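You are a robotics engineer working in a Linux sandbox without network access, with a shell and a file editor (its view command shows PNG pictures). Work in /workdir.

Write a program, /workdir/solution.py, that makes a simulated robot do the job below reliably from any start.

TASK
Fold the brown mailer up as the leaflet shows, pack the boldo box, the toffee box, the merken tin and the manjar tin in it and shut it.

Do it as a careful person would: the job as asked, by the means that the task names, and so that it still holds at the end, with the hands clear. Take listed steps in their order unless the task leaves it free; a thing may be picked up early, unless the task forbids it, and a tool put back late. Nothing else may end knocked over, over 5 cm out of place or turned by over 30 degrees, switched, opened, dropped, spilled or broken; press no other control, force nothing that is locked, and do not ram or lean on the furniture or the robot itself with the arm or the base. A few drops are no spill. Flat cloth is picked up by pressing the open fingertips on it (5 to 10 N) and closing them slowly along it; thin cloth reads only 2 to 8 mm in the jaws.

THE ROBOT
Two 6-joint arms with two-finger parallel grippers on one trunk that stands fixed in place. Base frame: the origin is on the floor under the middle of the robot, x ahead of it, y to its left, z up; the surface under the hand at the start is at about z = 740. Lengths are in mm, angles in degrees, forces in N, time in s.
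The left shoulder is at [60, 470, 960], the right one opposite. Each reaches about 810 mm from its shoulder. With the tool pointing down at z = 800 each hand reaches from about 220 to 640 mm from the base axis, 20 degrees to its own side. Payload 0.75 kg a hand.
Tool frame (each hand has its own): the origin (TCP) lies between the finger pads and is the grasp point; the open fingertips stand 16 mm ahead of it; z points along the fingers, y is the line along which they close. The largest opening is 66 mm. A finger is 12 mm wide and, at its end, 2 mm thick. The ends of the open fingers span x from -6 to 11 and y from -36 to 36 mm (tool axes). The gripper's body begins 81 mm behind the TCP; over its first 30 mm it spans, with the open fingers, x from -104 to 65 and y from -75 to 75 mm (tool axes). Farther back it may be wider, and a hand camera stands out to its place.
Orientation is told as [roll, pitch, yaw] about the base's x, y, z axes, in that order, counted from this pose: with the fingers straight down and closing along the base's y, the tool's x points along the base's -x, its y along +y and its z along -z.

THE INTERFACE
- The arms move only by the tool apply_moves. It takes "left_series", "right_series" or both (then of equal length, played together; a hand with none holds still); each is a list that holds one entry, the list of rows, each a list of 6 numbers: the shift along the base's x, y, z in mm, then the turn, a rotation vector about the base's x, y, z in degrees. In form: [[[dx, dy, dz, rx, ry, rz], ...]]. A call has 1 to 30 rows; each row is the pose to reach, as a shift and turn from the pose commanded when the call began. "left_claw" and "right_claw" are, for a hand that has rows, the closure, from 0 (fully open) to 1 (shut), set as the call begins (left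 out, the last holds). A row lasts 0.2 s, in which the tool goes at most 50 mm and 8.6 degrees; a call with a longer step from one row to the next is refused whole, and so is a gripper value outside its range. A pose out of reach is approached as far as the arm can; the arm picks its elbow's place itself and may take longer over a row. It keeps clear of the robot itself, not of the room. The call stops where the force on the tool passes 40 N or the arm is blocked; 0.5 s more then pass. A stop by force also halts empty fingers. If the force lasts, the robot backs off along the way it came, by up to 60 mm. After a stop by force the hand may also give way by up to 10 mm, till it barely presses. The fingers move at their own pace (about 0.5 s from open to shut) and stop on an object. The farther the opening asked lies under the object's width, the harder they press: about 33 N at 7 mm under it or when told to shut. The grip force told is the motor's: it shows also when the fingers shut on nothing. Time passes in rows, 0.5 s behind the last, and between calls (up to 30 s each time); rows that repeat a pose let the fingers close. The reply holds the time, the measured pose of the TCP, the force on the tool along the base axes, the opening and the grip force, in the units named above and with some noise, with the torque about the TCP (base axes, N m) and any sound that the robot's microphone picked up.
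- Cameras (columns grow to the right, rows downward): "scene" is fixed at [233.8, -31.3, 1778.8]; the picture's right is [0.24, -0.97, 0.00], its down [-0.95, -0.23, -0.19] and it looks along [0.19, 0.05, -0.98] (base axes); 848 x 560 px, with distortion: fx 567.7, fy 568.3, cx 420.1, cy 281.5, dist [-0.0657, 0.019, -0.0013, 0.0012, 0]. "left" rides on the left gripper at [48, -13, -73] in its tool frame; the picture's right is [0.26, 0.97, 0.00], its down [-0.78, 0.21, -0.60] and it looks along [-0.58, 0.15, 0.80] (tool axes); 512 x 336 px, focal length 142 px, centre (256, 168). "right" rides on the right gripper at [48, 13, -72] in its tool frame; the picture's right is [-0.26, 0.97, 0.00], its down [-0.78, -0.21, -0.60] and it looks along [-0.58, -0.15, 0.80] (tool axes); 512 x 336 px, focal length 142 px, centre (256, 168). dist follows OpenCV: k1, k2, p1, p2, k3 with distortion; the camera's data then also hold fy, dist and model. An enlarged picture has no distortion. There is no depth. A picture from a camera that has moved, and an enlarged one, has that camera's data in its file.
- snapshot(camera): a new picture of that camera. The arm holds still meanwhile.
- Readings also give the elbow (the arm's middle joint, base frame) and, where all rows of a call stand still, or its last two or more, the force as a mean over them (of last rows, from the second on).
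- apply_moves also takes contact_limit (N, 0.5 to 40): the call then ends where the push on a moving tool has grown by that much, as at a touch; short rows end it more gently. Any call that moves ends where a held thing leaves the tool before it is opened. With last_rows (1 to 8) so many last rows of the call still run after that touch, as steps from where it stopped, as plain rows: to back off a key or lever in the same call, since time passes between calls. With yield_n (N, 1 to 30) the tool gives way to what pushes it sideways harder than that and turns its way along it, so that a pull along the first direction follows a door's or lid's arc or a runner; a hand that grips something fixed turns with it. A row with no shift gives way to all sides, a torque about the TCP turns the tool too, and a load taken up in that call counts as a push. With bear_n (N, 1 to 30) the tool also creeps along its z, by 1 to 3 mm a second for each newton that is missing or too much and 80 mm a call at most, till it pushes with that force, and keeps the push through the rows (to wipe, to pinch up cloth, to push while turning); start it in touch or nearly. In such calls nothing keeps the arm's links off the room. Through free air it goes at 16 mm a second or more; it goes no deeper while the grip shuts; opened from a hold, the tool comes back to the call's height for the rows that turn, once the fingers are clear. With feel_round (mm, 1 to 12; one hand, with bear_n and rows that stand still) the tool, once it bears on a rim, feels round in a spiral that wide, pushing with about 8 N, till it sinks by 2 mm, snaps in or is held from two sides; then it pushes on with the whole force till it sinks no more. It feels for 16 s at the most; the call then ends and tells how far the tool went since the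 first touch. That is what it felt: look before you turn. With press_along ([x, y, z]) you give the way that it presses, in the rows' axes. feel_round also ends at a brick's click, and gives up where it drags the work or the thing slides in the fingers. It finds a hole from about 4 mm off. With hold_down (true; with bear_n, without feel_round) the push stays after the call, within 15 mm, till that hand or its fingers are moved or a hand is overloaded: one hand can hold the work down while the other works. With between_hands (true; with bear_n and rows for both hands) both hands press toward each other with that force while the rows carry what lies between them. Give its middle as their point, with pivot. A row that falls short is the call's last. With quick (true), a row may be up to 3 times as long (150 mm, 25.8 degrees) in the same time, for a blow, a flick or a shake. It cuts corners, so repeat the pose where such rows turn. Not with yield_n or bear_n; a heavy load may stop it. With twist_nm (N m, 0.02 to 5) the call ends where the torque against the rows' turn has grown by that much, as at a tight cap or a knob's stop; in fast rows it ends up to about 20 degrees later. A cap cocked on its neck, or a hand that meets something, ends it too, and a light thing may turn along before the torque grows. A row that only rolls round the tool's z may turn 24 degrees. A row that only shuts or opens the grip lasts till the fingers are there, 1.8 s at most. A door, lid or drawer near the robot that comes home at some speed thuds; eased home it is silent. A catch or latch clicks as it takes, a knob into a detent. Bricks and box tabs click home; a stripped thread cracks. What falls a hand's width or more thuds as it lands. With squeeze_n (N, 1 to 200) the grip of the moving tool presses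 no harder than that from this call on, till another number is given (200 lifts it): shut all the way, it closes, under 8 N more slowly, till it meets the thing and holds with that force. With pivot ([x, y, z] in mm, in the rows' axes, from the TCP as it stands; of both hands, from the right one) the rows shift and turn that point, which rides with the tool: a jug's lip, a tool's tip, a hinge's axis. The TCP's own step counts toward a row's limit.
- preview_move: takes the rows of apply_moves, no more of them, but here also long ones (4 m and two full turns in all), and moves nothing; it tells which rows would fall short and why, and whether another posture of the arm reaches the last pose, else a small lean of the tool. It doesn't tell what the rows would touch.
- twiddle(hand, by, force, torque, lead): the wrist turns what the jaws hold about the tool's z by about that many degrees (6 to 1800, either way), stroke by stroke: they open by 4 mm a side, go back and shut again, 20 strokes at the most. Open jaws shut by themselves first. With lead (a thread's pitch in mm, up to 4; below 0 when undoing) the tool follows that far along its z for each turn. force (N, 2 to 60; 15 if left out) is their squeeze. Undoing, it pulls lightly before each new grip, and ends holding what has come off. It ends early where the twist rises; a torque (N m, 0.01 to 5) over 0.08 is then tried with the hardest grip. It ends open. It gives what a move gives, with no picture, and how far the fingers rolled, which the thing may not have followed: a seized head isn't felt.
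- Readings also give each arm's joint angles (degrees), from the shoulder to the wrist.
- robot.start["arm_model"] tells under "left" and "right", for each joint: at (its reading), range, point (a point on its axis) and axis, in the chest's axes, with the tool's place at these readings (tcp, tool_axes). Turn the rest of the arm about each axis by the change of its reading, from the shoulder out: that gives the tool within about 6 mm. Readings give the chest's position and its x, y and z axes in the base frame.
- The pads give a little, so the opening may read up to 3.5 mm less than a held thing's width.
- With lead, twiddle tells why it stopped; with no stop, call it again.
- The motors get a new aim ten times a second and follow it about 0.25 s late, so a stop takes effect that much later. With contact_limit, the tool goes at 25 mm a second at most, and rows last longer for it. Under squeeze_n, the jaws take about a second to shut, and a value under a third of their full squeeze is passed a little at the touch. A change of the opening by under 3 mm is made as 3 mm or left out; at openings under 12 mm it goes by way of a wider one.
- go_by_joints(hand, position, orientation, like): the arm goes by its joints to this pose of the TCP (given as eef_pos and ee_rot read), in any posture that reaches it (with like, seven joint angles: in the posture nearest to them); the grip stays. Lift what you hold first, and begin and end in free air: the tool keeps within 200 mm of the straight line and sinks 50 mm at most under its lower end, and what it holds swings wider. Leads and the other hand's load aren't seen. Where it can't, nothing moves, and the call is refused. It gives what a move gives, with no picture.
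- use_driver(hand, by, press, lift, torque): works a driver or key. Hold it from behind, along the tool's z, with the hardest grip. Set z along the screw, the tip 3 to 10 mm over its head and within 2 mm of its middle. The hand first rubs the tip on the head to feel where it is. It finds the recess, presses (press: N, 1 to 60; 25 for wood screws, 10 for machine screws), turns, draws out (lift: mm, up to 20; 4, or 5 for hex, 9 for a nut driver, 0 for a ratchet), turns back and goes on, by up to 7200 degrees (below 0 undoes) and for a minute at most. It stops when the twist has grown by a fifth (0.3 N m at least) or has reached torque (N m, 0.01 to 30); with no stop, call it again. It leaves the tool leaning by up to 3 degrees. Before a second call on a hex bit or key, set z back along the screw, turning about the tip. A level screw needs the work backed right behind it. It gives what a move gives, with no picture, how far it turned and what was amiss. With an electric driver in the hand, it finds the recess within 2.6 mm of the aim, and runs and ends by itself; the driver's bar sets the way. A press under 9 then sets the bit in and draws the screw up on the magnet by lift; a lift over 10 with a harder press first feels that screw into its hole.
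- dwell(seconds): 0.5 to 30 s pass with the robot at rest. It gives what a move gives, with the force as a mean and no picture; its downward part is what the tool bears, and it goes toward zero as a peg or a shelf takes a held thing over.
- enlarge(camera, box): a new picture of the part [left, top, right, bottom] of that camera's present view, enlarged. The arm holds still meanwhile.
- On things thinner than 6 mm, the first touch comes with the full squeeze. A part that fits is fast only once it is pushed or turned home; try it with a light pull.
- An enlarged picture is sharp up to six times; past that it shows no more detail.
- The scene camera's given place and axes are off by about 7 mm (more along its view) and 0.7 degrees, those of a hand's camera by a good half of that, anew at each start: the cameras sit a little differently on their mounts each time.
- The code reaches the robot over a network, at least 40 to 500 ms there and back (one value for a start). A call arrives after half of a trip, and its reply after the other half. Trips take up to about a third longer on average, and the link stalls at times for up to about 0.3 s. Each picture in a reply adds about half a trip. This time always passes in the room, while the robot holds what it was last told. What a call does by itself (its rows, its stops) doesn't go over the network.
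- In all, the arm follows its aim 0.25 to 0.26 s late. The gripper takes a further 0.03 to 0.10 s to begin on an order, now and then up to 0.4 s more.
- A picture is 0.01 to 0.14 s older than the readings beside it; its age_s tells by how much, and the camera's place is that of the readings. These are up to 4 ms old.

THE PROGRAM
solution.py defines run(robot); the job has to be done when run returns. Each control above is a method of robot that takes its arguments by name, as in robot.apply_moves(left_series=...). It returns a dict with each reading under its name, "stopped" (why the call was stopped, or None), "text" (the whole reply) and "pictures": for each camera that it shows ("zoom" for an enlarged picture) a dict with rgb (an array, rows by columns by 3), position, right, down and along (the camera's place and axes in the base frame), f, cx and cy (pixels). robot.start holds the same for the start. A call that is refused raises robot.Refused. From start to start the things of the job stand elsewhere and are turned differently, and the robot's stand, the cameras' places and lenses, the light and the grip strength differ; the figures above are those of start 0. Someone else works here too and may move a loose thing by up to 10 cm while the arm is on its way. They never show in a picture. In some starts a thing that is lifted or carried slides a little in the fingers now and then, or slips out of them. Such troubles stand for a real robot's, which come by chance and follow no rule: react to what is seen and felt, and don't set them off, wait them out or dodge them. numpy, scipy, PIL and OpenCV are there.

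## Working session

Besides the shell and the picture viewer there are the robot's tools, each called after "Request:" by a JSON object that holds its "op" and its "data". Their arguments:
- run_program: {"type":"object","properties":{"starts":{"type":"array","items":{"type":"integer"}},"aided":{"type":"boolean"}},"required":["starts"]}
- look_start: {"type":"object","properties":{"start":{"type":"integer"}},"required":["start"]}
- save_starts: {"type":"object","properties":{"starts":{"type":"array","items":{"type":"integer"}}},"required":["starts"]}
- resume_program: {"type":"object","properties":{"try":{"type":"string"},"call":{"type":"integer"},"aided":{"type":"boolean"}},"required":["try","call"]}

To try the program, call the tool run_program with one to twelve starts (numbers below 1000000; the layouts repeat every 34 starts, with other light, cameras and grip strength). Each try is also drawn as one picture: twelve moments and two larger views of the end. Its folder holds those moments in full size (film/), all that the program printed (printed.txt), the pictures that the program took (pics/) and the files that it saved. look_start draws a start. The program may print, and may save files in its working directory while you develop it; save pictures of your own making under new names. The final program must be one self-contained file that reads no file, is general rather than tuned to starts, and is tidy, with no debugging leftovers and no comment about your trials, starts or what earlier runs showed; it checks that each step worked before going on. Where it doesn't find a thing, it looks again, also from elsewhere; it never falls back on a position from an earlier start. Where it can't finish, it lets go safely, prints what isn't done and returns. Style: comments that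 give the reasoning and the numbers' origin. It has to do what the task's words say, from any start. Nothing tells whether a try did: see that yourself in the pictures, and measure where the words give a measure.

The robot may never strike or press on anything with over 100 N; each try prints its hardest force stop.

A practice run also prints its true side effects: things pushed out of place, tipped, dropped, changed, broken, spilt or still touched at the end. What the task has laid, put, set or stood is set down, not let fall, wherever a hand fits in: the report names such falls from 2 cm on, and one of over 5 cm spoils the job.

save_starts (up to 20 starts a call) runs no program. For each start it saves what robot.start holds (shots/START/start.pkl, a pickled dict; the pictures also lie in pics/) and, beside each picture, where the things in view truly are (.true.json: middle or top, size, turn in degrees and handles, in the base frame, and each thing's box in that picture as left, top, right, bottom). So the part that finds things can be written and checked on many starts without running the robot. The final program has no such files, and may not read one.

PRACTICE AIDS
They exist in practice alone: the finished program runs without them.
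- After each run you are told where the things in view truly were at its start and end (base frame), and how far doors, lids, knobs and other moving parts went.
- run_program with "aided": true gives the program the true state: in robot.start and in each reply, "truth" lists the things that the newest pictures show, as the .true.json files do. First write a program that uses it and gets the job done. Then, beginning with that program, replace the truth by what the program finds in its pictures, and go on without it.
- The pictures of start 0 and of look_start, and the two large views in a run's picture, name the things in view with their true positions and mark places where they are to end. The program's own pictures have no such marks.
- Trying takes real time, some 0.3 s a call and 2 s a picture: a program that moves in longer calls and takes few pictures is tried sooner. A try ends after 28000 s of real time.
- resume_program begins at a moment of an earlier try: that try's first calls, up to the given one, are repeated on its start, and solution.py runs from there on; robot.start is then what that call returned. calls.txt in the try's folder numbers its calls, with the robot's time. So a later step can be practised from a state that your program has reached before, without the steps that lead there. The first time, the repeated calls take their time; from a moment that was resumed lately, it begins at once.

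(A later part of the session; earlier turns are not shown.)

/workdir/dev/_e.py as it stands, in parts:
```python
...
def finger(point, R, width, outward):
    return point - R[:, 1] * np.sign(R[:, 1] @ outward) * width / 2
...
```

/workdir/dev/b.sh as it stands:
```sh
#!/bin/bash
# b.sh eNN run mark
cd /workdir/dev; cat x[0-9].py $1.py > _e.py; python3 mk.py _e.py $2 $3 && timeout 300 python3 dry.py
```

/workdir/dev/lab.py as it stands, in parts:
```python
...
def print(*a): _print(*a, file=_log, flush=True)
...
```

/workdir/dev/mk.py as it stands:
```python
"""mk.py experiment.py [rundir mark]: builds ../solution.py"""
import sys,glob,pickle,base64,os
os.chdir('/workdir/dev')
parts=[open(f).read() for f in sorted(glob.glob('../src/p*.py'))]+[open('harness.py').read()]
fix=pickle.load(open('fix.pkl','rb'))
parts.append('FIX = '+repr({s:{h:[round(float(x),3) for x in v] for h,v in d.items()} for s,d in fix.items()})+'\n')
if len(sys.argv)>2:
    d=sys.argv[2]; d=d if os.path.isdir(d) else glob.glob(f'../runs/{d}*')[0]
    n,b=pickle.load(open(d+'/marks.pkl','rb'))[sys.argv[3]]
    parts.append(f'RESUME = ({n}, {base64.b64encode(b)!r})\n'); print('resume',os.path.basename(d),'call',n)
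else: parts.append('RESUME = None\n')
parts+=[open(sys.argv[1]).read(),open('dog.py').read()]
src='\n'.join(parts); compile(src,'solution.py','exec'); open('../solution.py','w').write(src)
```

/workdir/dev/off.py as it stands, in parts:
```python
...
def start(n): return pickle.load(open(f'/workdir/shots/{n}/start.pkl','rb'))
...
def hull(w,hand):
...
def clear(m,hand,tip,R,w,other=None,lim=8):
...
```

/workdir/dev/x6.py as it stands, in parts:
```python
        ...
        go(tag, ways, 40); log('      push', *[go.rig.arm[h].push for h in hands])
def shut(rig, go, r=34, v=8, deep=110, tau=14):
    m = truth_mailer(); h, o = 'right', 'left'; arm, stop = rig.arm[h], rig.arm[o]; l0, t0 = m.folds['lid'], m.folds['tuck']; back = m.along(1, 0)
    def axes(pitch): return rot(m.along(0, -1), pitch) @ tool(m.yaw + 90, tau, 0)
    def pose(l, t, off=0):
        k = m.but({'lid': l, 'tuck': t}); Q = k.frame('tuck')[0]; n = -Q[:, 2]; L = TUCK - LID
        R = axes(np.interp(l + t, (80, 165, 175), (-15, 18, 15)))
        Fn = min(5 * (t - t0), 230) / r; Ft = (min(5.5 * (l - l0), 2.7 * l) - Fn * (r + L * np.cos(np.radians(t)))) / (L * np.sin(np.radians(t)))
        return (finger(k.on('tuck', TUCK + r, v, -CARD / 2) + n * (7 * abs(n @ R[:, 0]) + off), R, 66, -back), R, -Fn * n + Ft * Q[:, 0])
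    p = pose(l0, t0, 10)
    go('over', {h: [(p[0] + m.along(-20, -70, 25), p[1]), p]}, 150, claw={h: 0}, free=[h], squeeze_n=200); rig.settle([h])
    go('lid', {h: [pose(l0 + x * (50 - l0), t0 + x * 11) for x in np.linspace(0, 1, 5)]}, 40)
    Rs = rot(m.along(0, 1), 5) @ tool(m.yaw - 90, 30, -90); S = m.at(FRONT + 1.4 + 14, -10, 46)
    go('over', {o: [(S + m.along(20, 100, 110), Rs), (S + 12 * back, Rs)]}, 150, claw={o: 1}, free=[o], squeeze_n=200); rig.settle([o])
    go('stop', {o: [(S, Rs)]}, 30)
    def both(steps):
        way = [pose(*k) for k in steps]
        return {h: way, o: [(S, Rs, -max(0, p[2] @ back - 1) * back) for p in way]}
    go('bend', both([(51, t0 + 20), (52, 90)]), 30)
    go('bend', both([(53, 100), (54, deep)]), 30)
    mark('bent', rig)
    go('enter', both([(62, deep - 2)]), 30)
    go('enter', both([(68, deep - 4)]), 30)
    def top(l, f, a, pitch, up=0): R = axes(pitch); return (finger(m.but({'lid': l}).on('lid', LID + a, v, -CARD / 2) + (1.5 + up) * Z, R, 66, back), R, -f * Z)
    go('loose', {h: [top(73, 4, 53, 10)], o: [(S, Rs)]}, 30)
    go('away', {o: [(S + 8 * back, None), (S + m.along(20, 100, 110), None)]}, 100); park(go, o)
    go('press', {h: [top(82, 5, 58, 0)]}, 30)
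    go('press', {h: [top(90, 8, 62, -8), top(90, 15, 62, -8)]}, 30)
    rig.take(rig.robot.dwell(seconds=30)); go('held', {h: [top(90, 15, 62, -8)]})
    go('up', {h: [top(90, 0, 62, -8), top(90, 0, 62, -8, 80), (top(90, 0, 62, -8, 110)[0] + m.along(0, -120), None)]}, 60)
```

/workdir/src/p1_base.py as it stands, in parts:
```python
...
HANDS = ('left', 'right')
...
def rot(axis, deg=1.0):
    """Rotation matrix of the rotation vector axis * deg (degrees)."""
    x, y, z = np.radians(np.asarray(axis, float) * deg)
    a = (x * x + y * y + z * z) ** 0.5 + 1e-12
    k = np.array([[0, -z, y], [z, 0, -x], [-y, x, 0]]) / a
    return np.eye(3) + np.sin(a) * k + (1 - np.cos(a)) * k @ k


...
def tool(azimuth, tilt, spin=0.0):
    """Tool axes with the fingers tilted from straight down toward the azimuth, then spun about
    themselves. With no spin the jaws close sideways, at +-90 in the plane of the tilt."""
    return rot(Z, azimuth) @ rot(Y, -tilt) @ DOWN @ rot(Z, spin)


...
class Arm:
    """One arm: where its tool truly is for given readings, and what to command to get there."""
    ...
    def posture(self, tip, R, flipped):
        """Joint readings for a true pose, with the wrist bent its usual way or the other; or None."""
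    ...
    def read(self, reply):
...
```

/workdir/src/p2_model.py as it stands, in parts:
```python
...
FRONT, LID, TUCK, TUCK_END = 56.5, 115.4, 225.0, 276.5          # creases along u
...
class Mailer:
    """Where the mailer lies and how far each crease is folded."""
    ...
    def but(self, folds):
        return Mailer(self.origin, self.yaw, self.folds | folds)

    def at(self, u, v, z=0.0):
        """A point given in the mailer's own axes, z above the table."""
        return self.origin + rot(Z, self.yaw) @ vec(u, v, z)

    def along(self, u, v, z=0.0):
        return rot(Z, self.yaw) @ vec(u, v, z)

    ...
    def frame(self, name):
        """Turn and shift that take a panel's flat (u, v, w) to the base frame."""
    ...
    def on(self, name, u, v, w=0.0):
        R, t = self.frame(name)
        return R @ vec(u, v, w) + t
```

```bash
cd /workdir; cat dev/x3.py dev/x4.py dev/x5.py; for f in e21 e22 e23 e31 e34; do echo "## $f"; cat dev/$f.py; done
```

```text
def earlift(rig, go, s, e, top=20):
    m = truth_mailer(); h = HAND[s]
    pin(go, -s, u=70 if e > 0 else -50, v=60, force=14)
    padlift(rig, go, {h: Flap(m.at(80 * e, EAR * s), m.along(0, s), 51.2, lean(m, -90 * s, 8, s))}, top=top, F=7)
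    go('clear', {h: [(rig.arm[h].aim[0] + 70 * Z, None)]})
def earroll(rig, go, s, e, tau, v, top=54, S=20, N=10, wait=0, pin=None):
    m = truth_mailer(); h = HAND[s]; arm = rig.arm[h]; o = m.along(e, 0); a = cross(o, Z); name = 'back' if e > 0 else 'front'
    R0 = rot(m.along(1, 0), -s * tau) @ tool(m.yaw, 0, 90 * s if tau < 20 else -90 * s); H = m.at(e * FRONT, s * v, 1.4)
    ear = f'{h} {name} ear'; p0, p1 = [(m.on(ear, e * u, s * v) - H) @ o for u in (59.5, 111)]
    mid, w0 = (p0 + p1) / 2, min(66, p1 - p0 + 14); z = 1.4 + 7 * abs(R0[2, 0])
    def pose(r, push=0, up=0): T = rot(a, r); return (H + T @ (mid * o + z * Z + up * -R0[:, 2]), T @ R0, -push * Z)
    go('over', {h: [pose(0, 0, 90)]}, 200, claw={h: 1 - w0 / 66}, squeeze_n=200, free=[h])
    go('pre', {h: [pose(0, 0, 10)]}, 80, free=[h])
    go('down', {h: [pose(0, 0, 1)]}, 40)
    go('shut', {h: [pose(0, 0, 1)]}, 40, claw={h: 1 - (p1 - p0 - 14) / 66}, squeeze_n=S, hold=5); log('      grip', LAST['r'][h + '_grip_force'], 'edge', p0, p1)
    r0 = 0
    for r in (10, top):
        if go(f'roll{r}', {h: [pose(x, N) for x in np.linspace(r0, r, 5)]}, 60): break
        r0 = r; log('      grip', LAST['r'][h + '_grip_force'], 'rot err', rvec(arm.R @ arm.aim[1].T))
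    if pin: pin()
    if wait: rig.take(rig.robot.dwell(seconds=wait))
    th0 = m.folds[name]; back = 0.55 * (th0 + r0) - th0 + 8
    go('back', {h: [pose(x, N) for x in np.linspace(r0, back, 5)[1:]] + [pose(back, N)]}, 60)
    w1 = min(66, arm.width + 7)
    go('open', {h: [pose(back, 4)]}, 60, claw={h: 1 - w1 / 66}, hold=3)
    go('up1', {h: [pose(back, 0, 12)]}, 60)
    go('up', {h: [pose(back, 0, 70), (pose(back, 0, 70)[0] + 30 * Z, R0)]}, 100)
def earpush(rig, go, s, e, top=145, wait=29, spin=90, az=(25, -20), rad=37, z0=(24, 16), tilt=48, wall=88):
    m = truth_mailer(); h = HAND[s]; name = 'back' if e > 0 else 'front'; ear = f'{h} {name} ear'; a0, w0 = m.folds[ear], m.folds[name]
    def pose(al, off=0, back=0):
        k = m.but({ear: al, name: np.interp(al, (a0, a0 + 25), (w0, wall))}); Q, t = k.frame(ear); n = -Q[:, 2]
        R = tool(m.yaw - s * (90 + e * np.interp(al, (0, 140), az)), tilt, spin * s)
        return (k.on(ear, e * (FRONT + np.interp(al, (80, 135), z0)), s * (EAR + rad), -CARD / 2) + n * (7 * abs(n @ R[:, 0]) + 2 * abs(n @ R[:, 1]) + off) - back * R[:, 2], R)
    go('over', {h: [pose(a0, 10, 110), pose(a0, 10, 45)]}, 200, claw={h: 1}, free=[h])
    go('near', {h: [pose(a0, 8)]}, 60, free=[h])
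    al = a0
    for t in (45, 90, top):
        go(f'ear{t}', {h: [pose(x) for x in np.linspace(al, t, 5)]}, 50); al = t
    rig.take(rig.robot.dwell(seconds=wait)); go('held', {h: [pose(al)]})
    z0 = (z0[1] - 3,) * 2
    go('back', {h: [pose(x) for x in np.linspace(al, 85, 6)] + [pose(75, 4)]}, 120)
    go('out', {h: [pose(75, 4, 100)]}, 120)
def precrease(rig, go, s, top=165, wait=20, F=8):
    m = truth_mailer(); h = HAND[s]; out = m.along(0, s); R = lean(m, -90 * s, 8, -s)
    def pad(p, push=np.zeros(3)): return (finger(p, R, 66, out), R, push)
    def arc(g, off=0):
        k = m.but({h + ' outer': 0, h + ' top': g / 2, h + ' inner': g / 2}); Q, t = k.frame(h + ' inner')
        d = np.interp(g, (55, 90), (0, 14))
        return pad(k.on(h + ' inner', -5, s * (INNER_END - d), -CARD / 2 - off), -np.interp(g, (45, 75), (F, 0)) * s * Q[:, 1])
    E = m.at(-5, s * INNER_END)
    go('above', {h: [pad(E + 3 * out + 90 * Z), pad(E + 3 * out + 40 * Z)]}, 200, claw={h: 0}, free=[h])
    go('pre', {h: [pad(E + 3 * out + 10 * Z)]}, free=[h])
    go('touch', {h: [pad(E + 3 * out), pad(E + 3 * out, -5 * Z)]}, 40)
    go('push', {h: [pad(E, -6 * Z - 5 * out), pad(E, -6 * Z - F * out)]}, 40)
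    g = 0
    for t in (24, 55, 90, 130, top):
        go(f'arc{t}', {h: [arc(x) for x in np.linspace(g, t, 7)]}, 40); g = t
    rig.take(rig.robot.dwell(seconds=wait))
    go('back', {h: [arc(x) for x in np.linspace(top, 105, 6)] + [arc(92, 4)]}, 50)
    go('up', {h: [(arc(92, 4)[0] + 60 * Z, R)]}, 100)
def servo(go, h, tag, way, along, n=3, tol=0.8, most=16, **k):
    """way ends at a pose; the push along the given directions is trimmed till the tip is there"""
    arm = go.rig.arm[h]; r = go(tag + '.', {h: way}, 40, **k)
    for _ in range(n):
        miss = sum(d * (d @ (arm.aim[0] - arm.tip)) for d in along)
        if r or np.linalg.norm(miss) < tol: break
        push = arm.push + 1.0 * miss; push *= min(1, most / np.linalg.norm(push))
        r = go(tag + '.', {h: [(None, None, push)]}, 40)
    go.rig.robot.snapshot(camera='scene'); log('   ', tag, 'push', truth_mailer().own(arm.push + truth_mailer().origin)); go(tag, {h: [(None, None, arm.push)]})
    return r
def scoop(rig, go, s, top=84, W=44, u=-14, wait=20):
    m = truth_mailer(); h = HAND[s]; out = m.along(0, s)
    def pad(p, push=np.zeros(3), tilt=52, w=W): R = lean(m, -90 * s, tilt, -s); return (finger(p, R, w, out), R, push)
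    def arc(th, off=0):
        k = m.but({h + ' outer': th}); Q, t = k.frame(h + ' outer')
        return pad(k.on(h + ' outer', u, s * (TOP - 5), -CARD / 2 - off), np.zeros(3), np.interp(th, (45, 88), (52, 35)))
    E = m.at(u, s * TOP, 4)
    go('above', {h: [pad(E + 45 * out + 90 * Z), pad(E + 42 * out + 30 * Z)]}, 200, True, claw={h: 1 - W / 66}, free=[h])
    go('pre', {h: [pad(E + 40 * out + 2 * Z)]}, free=[h])
    go('push', {h: [pad(E + 3 * out)]}, 40)
    go('out45', {h: [arc(x) for x in np.linspace(10, 45, 8)]}, 40)
    go('out', {h: [arc(x) for x in np.linspace(45, top + 4, 8)]}, 40)
    rig.take(rig.robot.dwell(seconds=wait))
    go('out', {h: [arc(x) for x in np.linspace(top, 40, 8)] + [arc(38, 5)]}, 60)
def rollin(rig, go, s, t2=11, top=89, W=44, u=-14):
    m = truth_mailer(); h = HAND[s]; out = m.along(0, s); arm = rig.arm[h]; t0 = m.folds[h + ' outer']
    def pad(p, push=np.zeros(3), tilt=52, w=W): R = lean(m, -90 * s, tilt, -s); return (finger(p, R, w, out), R, push)
    def arc(th, d=16, off=0):
        k = m.but({h + ' outer': th})
        return pad(k.on(h + ' outer', u, s * (TOP - d), -CARD / 2 - off), -np.interp(th, (t0, 85), (0, 3)) * out, np.interp(th, (45, 88), (52, 35)))
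    go('in', {h: [arc(t0, 0, 6), arc(t0, 17, 4)]}, 40)
    servo(go, h, 'out', [arc(x) for x in np.linspace(t0, top, 8)], [out], tol=1.5)
    P = lambda d: m.at(u, s * (OUTER + 1.4 + (90 - top) * np.interp(d, (20, 40), (1, 0))), 60.3 - d)
    side = lambda: out * (out @ arm.push)
    servo(go, h, 'untilt', [pad(P(20), side(), t2)], [out])
    go('w40', {h: [pad(P(34), 0 * out, t2, 40)]}, 40, claw={h: 1 - 40 / 66}, hold=2)
    servo(go, h, 'deep', [pad(P(54), 0 * out, t2, 34)], [Z], claw={h: 1 - 34 / 66}, hold=2, tol=2)
    go('w24', {h: [pad(P(54), arm.push, t2, 24)]}, 40, claw={h: 1 - 24 / 66}, hold=3)
    unpin(rig, go, -s); mark('w24', rig)
    go('w0', {h: [(arm.tip + 6 * out, None)]}, 40, claw={h: 1}, hold=6)
    go('w0', {h: [(None, None)]}, 40, hold=10)
    go('open', {h: [(arm.tip, arm.R)]}, 40, claw={h: max(0, 1 - (arm.width + 16) / 66)}, hold=3)
    go("up", {h: [(arm.tip - 100 * arm.R[:, 2], None)]}, 80)
def earpress(rig, go, s, F=14, top=95, a=34, tilt=46):
    """hand of side s rights both walls by its own side's ears"""
    m = truth_mailer(); h = HAND[s]; arm = rig.arm[h]; R = tool(m.yaw - 90 * s, tilt, 0)
    def spots(k): return [k.on(f'{h} {n} ear', e * np.interp(a, (27, 51), (111, 97)), s * (EAR + a)) for n, e in (('front', -1), ('back', 1))]
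    def pose(k, up=0, push=0): p = spots(k); return ((p[0] + p[1]) / 2 + up * Z + 6 * R[:, 2] + 9.3 * R[:, 0] * np.sign(R[2, 0]), R, -push * Z)
    def claw(k): p = spots(k); return {h: np.clip(1 - (np.linalg.norm(p[0] - p[1]) - 2) / 66, 0, 1)}
    log('   spots', *[m.own(p) for p in spots(m)])
    go('over', {h: [pose(m, 70), pose(m, 12)]}, 150, claw=claw(m), free=[h], squeeze_n=200)
    go('on', {h: [pose(m), pose(m, 0, F)]}, 40)
    for t in (1 / 3, 2 / 3, 1):
        k = m.but({n: m.folds[n] + t * (top - m.folds[n]) for n in ('front', 'back')})
        go('right', {h: [pose(k, 0, F)]}, 40, claw=claw(k), hold=3)
def squeeze(rig, go, s, steps=((22, 42), (32, 36), (40, 24), (46, 0))):
    m = truth_mailer(); h = HAND[s]; out = m.along(0, s); arm = rig.arm[h]; R = lean(m, -90 * s, 0, -s)
    def pad(d, w, off=0, push=0): return (finger(m.at(-5, s * (OUTER + 1.4 + off), 60.3 - d), R, w, out), R, -push * Z)
    go('over', {h: [pad(-60, 52, 12), pad(-15, 52, 12)]}, 150, claw={h: 1 - 52 / 66}, free=[h], squeeze_n=200)
    go('down', {h: [pad(12, 52, 10), pad(14, 52, 3)]}, 40)
    for d, w in steps:
        go('squeeze', {h: [pad(d, max(w, 9))]}, 40, claw={h: 1 - w / 66}, hold=3)
    for _ in range(2): go('squeeze', {h: [pad(46, 9)]}, 40, hold=10)
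    go('open', {h: [pad(46, 9)]}, 40, claw={h: 1 - 26 / 66}, hold=3)
    go('up', {h: [pad(-50, 9)]}, 80)
def shift(rig, go, s, goal, v=60):
    m = truth_mailer(); h = HAND[s]
    def pose(k, back=0):
        R = rot(cross(k.along(-1, 0), Z), m.folds['front'] - 90) @ rot(k.along(1, 0), -s * 8) @ tool(k.yaw, 0, 90 * s)
        R = rot(R[:, 2], 0) @ R
        return (Mailer(k.origin, k.yaw, m.folds).on('front', -FRONT - 30, s * v) - back * R[:, 2], R)
    go('over', {h: [pose(m, 90), pose(m, 40)]}, 150, claw={h: 1 - 24 / 66}, free=[h], squeeze_n=200)
    go('down', {h: [pose(m)]}, 80, free=[h])
    go('grip', {h: [pose(m)]}, claw={h: 1}, hold=4)
    go('slide', {h: [pose(goal)]}, 40, free=[h]); rig.settle([h])
    if 'DRY' in globals(): TRUTH['brown mailer'].update(centre=list(goal.origin), yaw=goal.yaw - 90)
    go('open', {h: [pose(goal)]}, claw={h: 1 - 24 / 66}, hold=3)
    go('up', {h: [pose(goal, 90)]})
def sidetool(m, s, tilt, lead=20):
    return rot(m.along(1, 0), -s * tilt) @ rot(m.along(0, 1), -lead) @ tool(m.yaw, 0, 180 * 0) @ rot(Z, SPIN0)
SPIN0 = 180
def rollin2(rig, go, s, t2=-1, top=89, W=44, u=-35, lead=-16):
    m = truth_mailer(); h = HAND[s]; out = m.along(0, s); arm = rig.arm[h]; t0 = m.folds[h + ' outer']
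    def pad(p, push=np.zeros(3), tilt=52, w=W): R = sidetool(m, s, tilt, lead); return (finger(p, R, w, out), R, push)
    def arc(th, d=16, off=0):
        k = m.but({h + ' outer': th})
        return pad(k.on(h + ' outer', u, s * (TOP - d), -CARD / 2 - off), -np.interp(th, (t0, 85), (0, 3)) * out, np.interp(th, (45, 88), (52, 35)))
    p, R, _ = arc(t0, 0, 8)
    go('above', {h: [(p + 30 * out + 70 * Z, R), (p + 20 * out + 5 * Z, R)]}, 150, True, claw={h: 1 - W / 66}, free=[h], squeeze_n=200)
    go('in', {h: [arc(t0, 0, 6), arc(t0, 17, 4)]}, 40)
    servo(go, h, 'out', [arc(x) for x in np.linspace(t0, top, 8)], [out], tol=1.5)
    P = lambda d: m.at(u, s * (OUTER + 1.4 + (90 - top) * np.interp(d, (20, 40), (1, 0))), 60.3 - d)
    side = lambda: out * (out @ arm.push)
    servo(go, h, 'untilt', [pad(P(20), side(), 8)], [out])
    go('w40', {h: [pad(P(34), 0 * out, 3, 40)]}, 40, claw={h: 1 - 40 / 66}, hold=2)
    servo(go, h, 'deep', [pad(P(46), 0 * out, t2, 34)], [Z], claw={h: 1 - 34 / 66}, hold=2, tol=2)
    mark('deep', rig)
    go('w24', {h: [pad(P(46), 0 * out, t2, 24)]}, 40, claw={h: 1 - 24 / 66}, hold=3)
    go('w0', {h: [pad(P(46), 0 * out, t2, 9)]}, 40, claw={h: 1}, hold=6)
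    go('w0', {h: [(None, None)]}, 40, hold=10)
    mark('shut', rig)
    for F in (12, 18, 24, 28):
        go('seat', {h: [(None, None, -F * Z)]}, 40, hold=10)
        if 'click' in LAST['r']['text']: break
    go('open', {h: [(arm.tip, arm.R)]}, 40, claw={h: max(0, 1 - (arm.width + 16) / 66)}, hold=3)
    go("up", {h: [(arm.tip + 60 * Z, sidetool(m, s, 2, lead)), (arm.tip + 100 * Z + m.along(-20, 20 * s), sidetool(m, s, 15, lead))]}, 60)
def grab(rig, go, s, F=8, u=-20):
    m = truth_mailer(); h = HAND[s]; R = sidetool(m, s, 0, 0); P = m.at(u, s * 100, 35)
    go('above', {h: [(P + 90 * Z, R), (P + 40 * Z, R)]}, 150, claw={h: 1 - 30 / 66}, free=[h], squeeze_n=200)
    go('down', {h: [(P, R)]}, 80, free=[h]); rig.settle([h])
    go('grab', {h: [(P, R)]}, claw={h: 1}, hold=4)
    go('grab', {h: [(P, R, -F * Z)]})
def ungrab(rig, go, s):
    h = HAND[s]; a = rig.arm[h]
    go('ungrab', {h: [(a.aim[0], None)]}); go('ungrab', {h: [(a.tip, None)]}, claw={h: 1 - 30 / 66}, hold=3)
    go('ungrab', {h: [(a.tip + 100 * Z, None)]})
def precrease2(rig, go, s, top=150, wait=10, F=8, u=-15):
    m = truth_mailer(); h = HAND[s]; out = m.along(0, s); R = sidetool(m, s, 12, -4); H = m.at(u, s * TOP, CARD / 2); L = INNER_END - TOP
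    def ray(g): return np.cos(np.radians(g)) * out + np.sin(np.radians(g)) * Z
    def pad(p, push=np.zeros(3)): return (finger(p, R, 66, out), R, push)
    def arc(g, f, off=0): return pad(H + (L + off) * ray(g) - 1.4 * ray(g + 90), -f * ray(g))
    E = m.at(u, s * INNER_END, 0.5)
    go('above', {h: [pad(E + 3 * out + 90 * Z), pad(E + 3 * out + 40 * Z)]}, 200, True, claw={h: 0}, free=[h])
    go('pre', {h: [pad(E + 3 * out + 10 * Z)]}, free=[h])
    go('touch', {h: [pad(E + 3 * out), pad(E + 3 * out, -5 * Z)]}, 40)
    go('push', {h: [pad(E, -6 * Z - 5 * out), pad(E, -6 * Z - F * out)]}, 40)
    go('lift', {h: [arc(g, np.interp(g, (25, 65), (F, 3))) for g in np.linspace(0, 65, 14)]}, 40, hold=3)
    go('off', {h: [arc(45, 2), arc(30, 0, 3), arc(25, 0, 15)]}, 60)
    def tip(g, back=0):
        T = sidetool(m, s, np.interp(g, (70, 150), (44, 25)), 0)
        return (H + L * ray(g) - np.interp(g, (70, 150), (21, 10)) * ray(max(g, 69)) - 3 * ray(max(g, 69) + 90) + back * out, T)
    go('under', {h: [(tip(24, 45)[0] + 25 * Z, tip(24)[1]), tip(24, 20)]}, 80, claw={h: 1}, free=[h])
    g = 24
    for t in (45, 70, 110, top):
        go(f'arc{t}', {h: [tip(x) for x in np.linspace(g, t, 6)]}, 50); g = t
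    rig.take(rig.robot.dwell(seconds=wait))
    go('back', {h: [tip(x) for x in np.linspace(top, 75, 7)] + [tip(75, 25)]}, 80)
## e21
LIMIT = 900
@guarded
def run(robot):
    rig = restore(robot); go = mover(rig); m = truth_mailer()
    for a in rig.arm.values(): a.wrist = a.tcp_axes.T @ (a.tcp - a.points[4]) + TIP
    s = 1; e = 1; SNAP.update(('shut', 'half', 'out', 'held'))
    drag(rig, go, m, Mailer((280, 30, 740), -2))
    earlift(rig, go, s, e, 45); unpin(rig, go, -s)
    earroll(rig, go, s, e, -5, 124, 58, wait=15, pin=lambda: pin(go, -s, u=15))
    mark('r', rig)
    sideroll(rig, go, s, e, (90, 120, 141), wait=29, unpin=lambda: (unpin(rig, go, -s), park(go, HAND[-s])))
    mark('back', rig)
    zoom(rig, m.at(0, 0, 50), 200)
## e22
LIMIT = 900
@guarded
def run(robot):
    rig = restore(robot); go = mover(rig); m = truth_mailer()
    s = 1; e = -1; SNAP.update(('shut', 'half', 'out', 'held'))
    drag(rig, go, m, Mailer((385, 15, 740), -9), u=-12)
    earlift(rig, go, s, e, 45); unpin(rig, go, -s)
    earroll(rig, go, s, e, 25, 120, 54, wait=15, pin=lambda: pin(go, -s, u=-25, v=70))
    mark('r', rig)
    sideroll(rig, go, s, e, (90, 120, 140), tau=37, v=128, wait=29, unpin=lambda: (unpin(rig, go, -s), park(go, HAND[-s])))
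    mark('front', rig)
    zoom(rig, m.at(0, 0, 50), 200)
## e23
LIMIT = 900
@guarded
def run(robot):
    rig = restore(robot); go = mover(rig); m = truth_mailer()
    s = 1; SNAP.update(('held', 'out', 'ear45', 'ear90'))
    pin(go, -s, u=-10, v=10, force=14, tilt=25)
    earpush(rig, go, s, 1); mark('be', rig)
    earpush(rig, go, s, -1, az=(25, 0)); mark('fe', rig)
    zoom(rig, m.at(0, 60, 50), 120)
## e31
LIMIT = 900
@guarded
def run(robot):
    rig = restore(robot); go = mover(rig); m = truth_mailer(); s = -1
    SNAP.update(["lift", "off", "arc45", "arc70", "arc110", "arc150", 'arc55', 'arc165', 'back', 'out', 'out45', 'in', 'open', 'up', 'w24', 'w0', 'seat'])
    grab(rig, go, -s)
    precrease2(rig, go, s, wait=10); mark('pre', rig)
    scoop(rig, go, s, wait=5); mark('set', rig)
    rollin2(rig, go, s)
    ungrab(rig, go, -s); park(go, 'left'); park(go, 'right'); go('up', {'left': [(None, None)]}); mark('in', rig); zoom(rig, m.at(0, 0, 30), 150)
## e34
LIMIT = 900
@guarded
def run(robot):
    rig = restore(robot); go = mover(rig); m = truth_mailer()
    SNAP.update(['lid', 'letgo', 'touch', 'bend', 'enter', 'widen', 'press', 'held'])
    for n in ('toffee box', 'boldo box'): pack(rig, go, n)
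    park(go, 'left')
    for n in ('manjar tin', 'merken tin'): pack(rig, go, n)
    park(go, 'right'); zoom(rig, m.at(0, 0, 30), 150); rig.picture('scene'); mark('packed', rig)
    holdtuck(rig, go, -1); wingpush(rig, go, 1); letgo(rig, go, -1); park(go, 'right'); park(go, 'left'); rig.picture('scene'); mark('w1', rig)
    m = holdtuck(rig, go, 1); wingpush(rig, go, -1); park(go, 'right'); mark('w2', rig)
    tuckroll(rig, go, 1, m); park(go, 'left'); go('up', {'left': [(None, None)]}); rig.picture('scene'); mark('tuck', rig); zoom(rig, m.at(0, 0, 60), 150)
    if 'DRY' in globals(): return
    straddle(rig, go, 1); park(go, 'left'); go('up', {'left': [(None, None)]}); rig.picture('scene'); mark('shut', rig); zoom(rig, m.at(0, 0, 60), 150)
```

```bash
cd /workdir/dev; cat off.py; sed -i 's/def shut(rig, go, r=34, v=8, deep=110, tau=14):/def shut(rig, go, r=34, v=8, deep=110, tau=22):/; s/(80, 165, 175), (-15, 18, 15)/(80, 165, 175), (0, 18, 15)/' x6.py; WATCH=back,outer,top,front ./b.sh e35 081 tuck
```

```text
import pickle, glob, numpy as np
exec(''.join(open(f).read() for f in sorted(glob.glob('/workdir/src/p*.py'))))
exec(open('/workdir/dev/x0.py').read())
np.set_printoptions(precision=1, suppress=True, linewidth=200)
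def start(n): return pickle.load(open(f'/workdir/shots/{n}/start.pkl','rb'))
def track(arm, poses, q=None, n=12):
    """joints along straight legs; returns list of q or None"""
    q = arm.q if q is None else q; out=[]
    p0,R0 = arm.true(q)[:2]
    for p1,R1 in poses:
        w = rvec(R1@R0.T)
        for k in range(1,n+1):
            q2 = arm.solve(arm.true, p0+(p1-p0)*k/n, rot(w,k/n)@R0, q)
            if q2 is None: out.append(None); return out
            q=q2
        out.append(q); p0,R0=p1,R1
    return out
def boxpts(x0,x1,y0,y1,d0,d1,n=5):
    g=np.array(np.meshgrid(*[np.linspace(0,1,n)]*3)).reshape(3,-1).T; g=g[((g==0)|(g==1)).any(1)]
    return np.array([x0,y0,-d0])+g*[x1-x0,y1-y0,d0-d1]
def hull(w,hand):
    P={}
    for nm,s in (('fing+',1),('fing-',-1)):
        pts=[]
        for d in (0,4,8,13,19,26,34,42,51,60,74,88):
            hx=np.interp(d,[0,60,68,88],[7,30,30,20]); t=np.interp(d,[0,58,88],[2,27,25])
            pts+=[(x,s*(w/2+y),-d) for x in np.linspace(-hx,hx,5) for y in (0,t/2,t)]
        P[nm]=np.array(pts)
    P['rail']=np.vstack([boxpts(-32,24,y,y+38,88,111,4) for y in (-76,-38,0,38)])
    P['motor']=boxpts(-35,20,-22,22,111,150,4); P['wrist']=boxpts(-28,28,-32,32,150,230)
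    P['d405']=np.array([(x,y,-d) for x0,d0,x1,d1 in((-104,110,-55,128),(-107,135,-70,150),(-55,128,-35,135)) for k in np.linspace(0,1,5) for x,d in [(x0+k*(x1-x0),d0+k*(d1-d0))] for y in np.linspace(-24,24,4)])
    c=-13*SIDE[hand]; P['cube']=boxpts(36,63,c-13,c+13,84,108,3)
    return P
def polydist(P,poly):
    a=poly; b=np.roll(poly,-1,0); e=b-a; d=P[:,None]-a
    t=np.clip((d*e).sum(2)/np.maximum((e*e).sum(1),1e-9),0,1); dist=np.linalg.norm(d-t[...,None]*e,axis=2).min(1)
    cr=((a[:,1]>P[:,None,1])!=(b[:,1]>P[:,None,1]))&(P[:,None,0]<a[:,0]+(P[:,None,1]-a[:,1])*e[:,0]/np.where(e[:,1]==0,1e-9,e[:,1]))
    return np.where(cr.sum(1)%2==1,0,dist),np.where(cr.sum(1)%2==1,dist,0)
def clear(m,hand,tip,R,w,other=None,lim=8):
    out=[]; H={k:tip+p@R.T for k,p in hull(w,hand).items()}
    for k,P in H.items():
        z=P[:,2].min()-740
        if z<lim: out.append(f'{k}/table {z:.0f}')
        pl=np.maximum(P[:,0]-164,P[:,2]-828).min()
        if pl<lim: out.append(f'{k}/plate {pl:.0f}')
        for n in PANELS:
            Q,t=m.frame(n); L=(P-t)@Q; o,i=polydist(L[:,:2],PANELS[n][3]); d=np.hypot(o,L[:,2]).min()-1.4
            ins=o==0
            if ins.any() and L[ins,2].min()<0<L[ins,2].max(): d=-min(-L[ins,2].min(),L[ins,2].max(),i[np.abs(L[:,2])<12].max(initial=0))-1.4
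            if d<lim and (t+Q@vec(*PANELS[n][3].mean(0),0))[2]>743: out.append(f'{k}/{n} {d:.0f}')
    if other:
        O=np.vstack([other[1]+p@other[2].T for p in hull(other[3],other[0]).values()]); A=np.vstack(list(H.values()))
        from scipy.spatial import cKDTree; out.append(f'hands {cKDTree(O).query(A)[0].min():.0f}')
    return ', '.join(out)
def ik(arm,tip,R):
    """all postures: both wrist flips, wrapped"""
    q0=arm.solve(arm.true,tip-215*R[:,2]-215*Z,DOWN,arm.q); out=[]
    if q0 is None: return []
    for q4 in (0,60,-60,120,-120):
        for q5 in (50,-40):
            for q6 in (-100,0,100):
                q=arm.solve(arm.true,tip,R,np.r_[q0[:3],q4,q5,q6])
                if q is not None:
                    q=(q+180)%360-180
                    if not any(np.abs(q-p).max()<8 for p in out): out.append(q)
        if len(out)>1: break
    return [np.round(q).astype(int) for q in sorted(out,key=lambda q:-q[4])]
def scan(arm, poses, flip):
    """follow poses (dense) in one wrist posture; returns text with margins"""
    k=len(poses)//2; qs=[q for q in ik(arm,*poses[k]) if (q[4]<0)==flip and q[2]>0]
    if not qs: return 'no ik'
    out={}
    for seq in (range(k,len(poses)),range(k,-1,-1)):
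        q=qs[0].astype(float)
        for i in seq:
            q=arm.solve(arm.true,*poses[i],q)
            if q is None: return f'lost at {i}'
            out[i]=q
    Q=np.array([out[i] for i in range(len(poses))]); mg=np.minimum(Q-arm.range[:,0],arm.range[:,1]-Q).min(0)
    return f'{"ok " if mg.min()>4 and np.abs(Q[:,4]).min()>12 else "BAD"} margin {mg.min():.0f}(q{mg.argmin()+1}) |q5|>{np.abs(Q[:,4]).min():.0f} q3>{Q[:,2].min():.0f}'
def sp(m,e,tau,v,r,th,back=0,spin=-90,s=1):
    a = cross(m.along(e, 0), Z); H = m.at(e * FRONT, s * v, 1.4); R0 = rot(m.along(1, 0), -s * tau) @ tool(m.yaw, 0, spin * s)
    T = rot(a, th - 90); return (H + T @ (r * Z - back * R0[:, 2]), T @ R0)
def ep(m,e,tau,rad,z,al,back=0,spin=-90,s=1,wall=88):
    """pinch on an ear, folded by al about its crease"""
    nm='back' if e>0 else 'front'; k=m.but({nm:wall}); Q,t=k.frame(nm)
    up=Q@vec(e,0,0); P=k.on(nm,e*(FRONT+z),s*EAR); out=m.along(0,s)
    R0=rot(cross(m.along(e,0),Z),wall-90)@rot(m.along(1,0),-s*tau)@tool(m.yaw,0,spin*s); T=rot(up*e*s,al)
    return P+T@(rad*out-back*R0[:,2]),T@R0
resume 081_start23 call 551
[589] up l [-103.   272.6  233.8] e [0. 0. 0.] F [0 0 0] w0 | [409.   1.] -1.0 0 f=90 b=91 lid=23 tuck=51 Lfear=90 Lbear=90 Lout=90 Ltop=84 Lin=95 Lwi

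['up', 'up', 'up']
560 over l {'hands': 19}
561 stop l {'fing+/back': 1, 'hands': 8, 'fing-/back': 3}
563 bend l {'fing+/back': 1, 'fing-/back': 3, 'hands': 8}
563 bend r {'hands': 3}
565 bend l {'fing+/back': 1, 'fing-/back': 3, 'hands': 3}
565 bend r {'hands': 2}
567 enter l {'fing+/back': 1, 'fing-/back': 3, 'hands': 4}
567 enter r {'hands': 3}
569 enter l {'fing+/back': 1, 'fing-/back': 3, 'hands': 3}
569 enter r {'hands': 4}
571 loose l {'fing+/back': 1, 'fing-/back': 3, 'hands': 4}
571 loose r {'hands': 4}
573 away l {'hands': 6}
```

```bash
cd /workdir/dev; cat > _t.py <<'E'
exec(open('off.py').read())
from scipy.spatial import cKDTree
st=start(23); A={h:Arm(h,st) for h in HANDS}
m=Mailer((409,1,740),-1,{'front':90,'back':90,'left outer':90,'right outer':90,'left top':84,'right top':84,'left inner':96,'right inner':96,'left wing':90,'right wing':90,'left front ear':90,'right front ear':90,'left back ear':90,'right back ear':90})
back=m.along(1,0)
def pose(l,t,tau,v=8,r=34):
    k=m.but({'lid':l,'tuck':t}); Q=k.frame('tuck')[0]; n=-Q[:,2]
    R=rot(m.along(0,-1),np.interp(l+t,(80,165,175),(0,18,15)))@tool(m.yaw+90,tau,0)
    return finger(k.on('tuck',TUCK+r,v,-1.4)+n*7*abs(n@R[:,0]),R,66,-back),R
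def dist(p1,p2):
    H1={k:p1[0]+p@p1[1].T for k,p in hull(66,'right').items()}; H2={k:p2[0]+p@p2[1].T for k,p in hull(0,'left').items()}
    return min((round(cKDTree(b).query(a)[0].min()),k1,k2) for k1,a in H1.items() for k2,b in H2.items())
for tau in (14,22):
  for tilt in (30,45,55):
    for spin in (-90,0,180):
      for az in (-90,-105):
        for vs,zs in ((-10,46),(5,30)):
            Rs=rot(m.along(0,1),5)@tool(m.yaw+az,tilt,spin); S=m.at(FRONT+1.4+(14 if spin==-90 else 9),vs,zs)
            d=min(dist(pose(l,t,tau),(S,Rs)) for l,t in ((50,71),(54,110),(68,106)))
            q=A['left'].posture(S,Rs,False)
            print(tau,tilt,spin,az,vs,zs,d,None if q is None else np.round(q).astype(int),clear(m.but({'lid':50,'tuck':70}),'left',S,Rs,0,lim=5))
E
timeout 200 python3 _t.py | cut -c1-170
```

```text
14 30 -90 -90 -10 46 (4, 'fing-', 'cube') [40 60 45 30 61 28] fing+/back 1, fing+/lid 1, fing-/back 3, fing-/lid 3
14 30 -90 -90 5 30 (8, 'fing-', 'cube') [39 59 51 32 57 25] fing+/back -7, fing+/lid -6, fing-/back -1, fing-/lid -2
14 30 -90 -105 -10 46 (6, 'fing-', 'cube') None fing+/back 5, fing+/lid 5, fing-/back 4, fing-/lid 4
14 30 -90 -105 5 30 (22, 'fing-', 'cube') None fing+/back 2, fing+/lid 2, fing-/back 1, fing-/lid 1
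14 30 0 -90 -10 46 (2, 'fing-', 'rail') [ 41  59  48  30  59 -62] fing-/back -0, fing-/lid -2, rail/lid 3
14 30 0 -90 5 30 (2, 'fing-', 'rail') [ 40  58  53  32  56 -65] fing-/back -9, fing-/lid -9, rail/lid -9
14 30 0 -105 -10 46 (4, 'fing-', 'rail') None fing-/back 3, fing-/lid 3
14 30 0 -105 5 30 (16, 'rail', 'd405') [ 38  65  39  33  70 -77] fing-/back -0, fing-/lid -0, rail/lid 2, rail/left wing 4
14 30 180 -90 -10 46 (2, 'fing-', 'rail') [ 40  58  50  31  58 117] fing+/back -0, fing+/lid -2, rail/lid 0
14 30 180 -90 5 30 (9, 'fing-', 'rail') [ 39  57  55  32  55 114] fing+/back -9, fing+/lid -9, rail/lid -12
14 30 180 -105 -10 46 (9, 'fing-', 'rail') None fing+/back 3, fing+/lid 3
14 30 180 -105 5 30 (25, 'fing-', 'rail') [ 38  65  40  33  69 103] fing+/back -0, fing+/lid -0, rail/lid 1, rail/left wing 1
14 45 -90 -90 -10 46 (13, 'fing-', 'cube') [37 56 61 53 50  6] fing+/back -5, fing+/lid -4, fing-/back 1, fing-/lid 1, rail/lid 4, rail/left back ear 5, rail/left outer 1
14 45 -90 -90 5 30 (28, 'fing-', 'cube') [35 56 64 56 49  2] fing+/back -14, fing+/lid -14, fing-/back -4, fing-/lid -4, rail/lid 2, rail/left back ear 2, rail/left outer
14 45 -90 -105 -10 46 (28, 'fing-', 'cube') None fing+/back 5, fing+/lid 5, fing-/back 5, fing-/lid 5
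14 45 -90 -105 5 30 (38, 'fing-', 'rail') [34 65 46 51 66 -1] fing+/back 2, fing+/lid 2, fing-/back 2, fing-/lid 2
14 45 0 -90 -10 46 (8, 'fing-', 'rail') [ 37  55  63  54  49 -84] fing-/back -7, fing-/lid -7, rail/lid -12, cube/back 1, cube/lid -1, cube/left top 2, cube/left inner 2,
14 45 0 -90 5 30 (26, 'fing-', 'rail') [ 36  55  66  56  48 -89] fing-/back -14, fing-/lid -18, rail/lid -24, rail/left wing -10, cube/back -2, cube/lid -3, cube/left bac
14 45 0 -105 -10 46 (25, 'fing-', 'rail') [ 35  64  45  50  66 -88] fing-/back 3, fing-/lid 3, rail/lid 1, rail/left wing 5
14 45 0 -105 5 30 (29, 'rail', 'd405') [ 34  63  49  52  64 -93] fing-/back -0, fing-/lid -0, rail/lid -2, rail/left wing -5
14 45 180 -90 -10 46 (15, 'fing-', 'rail') [37 55 64 55 48 94] fing+/back -7, fing+/lid -7, rail/lid -17, rail/left wing -1
14 45 180 -90 5 30 (32, 'fing-', 'fing+') [36 55 67 57 47 90] fing+/back -14, fing+/lid -18, rail/lid -29, rail/left wing -16
14 45 180 -105 -10 46 (31, 'fing-', 'rail') [35 64 46 51 66 91] fing+/back 3, fing+/lid 3, rail/lid -3, rail/left wing -1
14 45 180 -105 5 30 (40, 'fing-', 'fing+') [34 63 50 52 64 87] fing+/back -0, fing+/lid -0, rail/lid 1, rail/left wing 1
14 55 -90 -90 -10 46 (25, 'fing-', 'cube') [ 35  57  66  71  49 -11] fing+/back -12, fing+/lid -10, fing-/back 1, fing-/lid 0, rail/back -6, rail/lid -9, rail/left back e
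14 55 -90 -90 5 30 (38, 'fing-', 'rail') [ 33  57  69  73  49 -15] fing+/back -15, fing+/lid -17, fing+/left top 4, fing+/left inner 4, fing+/left wing -1, fing-/back -7,
14 55 -90 -105 -10 46 (41, 'fing-', 'fing-') None fing+/back 3, fing+/lid 3, fing-/back 5, fing-/lid 5
14 55 -90 -105 5 30 (48, 'fing-', 'rail') None fing+/back 2, fing+/lid 2, fing-/back 2, fing-/lid 2, cube/lid 0, cube/left wing 3
14 55 0 -90 -10 46 (24, 'fing-', 'rail') [  35   55   69   72   48 -102] fing-/back -13, fing-/lid -13, rail/lid -24, rail/left wing -4, cube/back -8, cube/lid -11, cube/
14 55 0 -90 5 30 (32, 'rail', 'd405') [  34   56   71   74   48 -106] fing-/back -14, fing-/lid -23, fing-/left wing 2, rail/back 0, rail/lid -34, rail/left top 5, rail/l
14 55 0 -105 -10 46 (37, 'fing-', 'fing-') [ 33  65  50  63  65 -99] fing-/back 1, fing-/lid 2, rail/lid -3, rail/left wing -4
14 55 0 -105 5 30 (42, 'rail', 'd405') [  32   65   53   64   65 -103] fing-/back -1, fing-/lid -1, rail/back 1, rail/lid -0, rail/left back ear 4, rail/left outer 2, rai
14 55 180 -90 -10 46 (27, 'fing-', 'fing+') [35 55 69 73 48 77] fing+/back -13, fing+/lid -13, rail/lid -29, rail/left wing -9
14 55 180 -90 5 30 (37, 'fing-', 'fing+') [34 56 72 75 48 73] fing+/back -14, fing+/lid -23, fing+/left wing 2, rail/back -6, rail/lid -29, rail/left back ear 2, rail/lef
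14 55 180 -105 -10 46 (37, 'fing-', 'fing+') [33 65 50 63 65 80] fing+/back 1, fing+/lid 2, rail/lid -4, rail/left wing -7
14 55 180 -105 5 30 (47, 'fing-', 'fing+') [32 65 53 64 65 76] fing+/back -1, fing+/lid -1, rail/back 1, rail/lid -5, rail/left back ear 1, rail/left outer -3, rail/left 
22 30 -90 -90 -10 46 (4, 'fing-', 'cube') [40 60 45 30 61 28] fing+/back 1, fing+/lid 1, fing-/back 3, fing-/lid 3
22 30 -90 -90 5 30 (10, 'fing-', 'cube') [39 59 51 32 57 25] fing+/back -7, fing+/lid -6, fing-/back -1, fing-/lid -2
22 30 -90 -105 -10 46 (11, 'fing-', 'cube') None fing+/back 5, fing+/lid 5, fing-/back 4, fing-/lid 4
22 30 -90 -105 5 30 (26, 'fing-', 'cube') None fing+/back 2, fing+/lid 2, fing-/back 1, fing-/lid 1
22 30 0 -90 -10 46 (2, 'fing-', 'rail') [ 41  59  48  30  59 -62] fing-/back -0, fing-/lid -2, rail/lid 3
22 30 0 -90 5 30 (7, 'fing-', 'rail') [ 40  58  53  32  56 -65] fing-/back -9, fing-/lid -9, rail/lid -9
22 30 0 -105 -10 46 (9, 'fing-', 'rail') None fing-/back 3, fing-/lid 3
22 30 0 -105 5 30 (17, 'rail', 'd405') [ 38  65  39  33  70 -77] fing-/back -0, fing-/lid -0, rail/lid 2, rail/left wing 4
22 30 180 -90 -10 46 (1, 'fing-', 'rail') [ 40  58  50  31  58 117] fing+/back -0, fing+/lid -2, rail/lid 0
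22 30 180 -90 5 30 (14, 'fing-', 'rail') [ 39  57  55  32  55 114] fing+/back -9, fing+/lid -9, rail/lid -12
22 30 180 -105 -10 46 (15, 'fing-', 'rail') None fing+/back 3, fing+/lid 3
22 30 180 -105 5 30 (29, 'fing-', 'rail') [ 38  65  40  33  69 103] fing+/back -0, fing+/lid -0, rail/lid 1, rail/left wing 1
22 45 -90 -90 -10 46 (17, 'fing-', 'cube') [37 56 61 53 50  6] fing+/back -5, fing+/lid -4, fing-/back 1, fing-/lid 1, rail/lid 4, rail/left back ear 5, rail/left outer 1
22 45 -90 -90 5 30 (32, 'fing-', 'cube') [35 56 64 56 49  2] fing+/back -14, fing+/lid -14, fing-/back -4, fing-/lid -4, rail/lid 2, rail/left back ear 2, rail/left outer
22 45 -90 -105 -10 46 (33, 'fing-', 'cube') None fing+/back 5, fing+/lid 5, fing-/back 5, fing-/lid 5
22 45 -90 -105 5 30 (40, 'fing-', 'rail') [34 65 46 51 66 -1] fing+/back 2, fing+/lid 2, fing-/back 2, fing-/lid 2
22 45 0 -90 -10 46 (15, 'fing-', 'rail') [ 37  55  63  54  49 -84] fing-/back -7, fing-/lid -7, rail/lid -12, cube/back 1, cube/lid -1, cube/left top 2, cube/left inner 2
22 45 0 -90 5 30 (27, 'rail', 'd405') [ 36  55  66  56  48 -89] fing-/back -14, fing-/lid -18, rail/lid -24, rail/left wing -10, cube/back -2, cube/lid -3, cube/left back
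22 45 0 -105 -10 46 (30, 'rail', 'd405') [ 35  64  45  50  66 -88] fing-/back 3, fing-/lid 3, rail/lid 1, rail/left wing 5
22 45 0 -105 5 30 (31, 'rail', 'd405') [ 34  63  49  52  64 -93] fing-/back -0, fing-/lid -0, rail/lid -2, rail/left wing -5
22 45 180 -90 -10 46 (21, 'fing-', 'rail') [37 55 64 55 48 94] fing+/back -7, fing+/lid -7, rail/lid -17, rail/left wing -1
22 45 180 -90 5 30 (33, 'fing-', 'fing+') [36 55 67 57 47 90] fing+/back -14, fing+/lid -18, rail/lid -29, rail/left wing -16
22 45 180 -105 -10 46 (33, 'fing-', 'fing+') [35 64 46 51 66 91] fing+/back 3, fing+/lid 3, rail/lid -3, rail/left wing -1
22 45 180 -105 5 30 (41, 'fing-', 'fing+') [34 63 50 52 64 87] fing+/back -0, fing+/lid -0, rail/lid 1, rail/left wing 1
22 55 -90 -90 -10 46 (30, 'fing-', 'cube') [ 35  57  66  71  49 -11] fing+/back -12, fing+/lid -10, fing-/back 1, fing-/lid 0, rail/back -6, rail/lid -9, rail/left back e
22 55 -90 -90 5 30 (41, 'fing-', 'fing-') [ 33  57  69  73  49 -15] fing+/back -15, fing+/lid -17, fing+/left top 4, fing+/left inner 4, fing+/left wing -1, fing-/back -7
22 55 -90 -105 -10 46 (42, 'fing-', 'fing-') None fing+/back 3, fing+/lid 3, fing-/back 5, fing-/lid 5
22 55 -90 -105 5 30 (51, 'fing-', 'fing-') None fing+/back 2, fing+/lid 2, fing-/back 2, fing-/lid 2, cube/lid 0, cube/left wing 3
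22 55 0 -90 -10 46 (28, 'fing-', 'fing-') [  35   55   69   72   48 -102] fing-/back -13, fing-/lid -13, rail/lid -24, rail/left wing -4, cube/back -8, cube/lid -11, cube
22 55 0 -90 5 30 (38, 'fing-', 'fing-') [  34   56   71   74   48 -106] fing-/back -14, fing-/lid -23, fing-/left wing 2, rail/back 0, rail/lid -34, rail/left top 5, rail
22 55 0 -105 -10 46 (38, 'fing-', 'fing-') [ 33  65  50  63  65 -99] fing-/back 1, fing-/lid 2, rail/lid -3, rail/left wing -4
22 55 0 -105 5 30 (47, 'fing-', 'fing-') [  32   65   53   64   65 -103] fing-/back -1, fing-/lid -1, rail/back 1, rail/lid -0, rail/left back ear 4, rail/left outer 2, r
22 55 180 -90 -10 46 (28, 'fing-', 'fing+') [35 55 69 73 48 77] fing+/back -13, fing+/lid -13, rail/lid -29, rail/left wing -9
22 55 180 -90 5 30 (38, 'fing-', 'fing+') [34 56 72 75 48 73] fing+/back -14, fing+/lid -23, fing+/left wing 2, rail/back -6, rail/lid -29, rail/left back ear 2, rail/lef
22 55 180 -105 -10 46 (38, 'fing-', 'fing+') [33 65 50 63 65 80] fing+/back 1, fing+/lid 2, rail/lid -4, rail/left wing -7
22 55 180 -105 5 30 (47, 'fing-', 'fing+') [32 65 53 64 65 76] fing+/back -1, fing+/lid -1, rail/back 1, rail/lid -5, rail/left back ear 1, rail/left outer -3, rail/left 
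```

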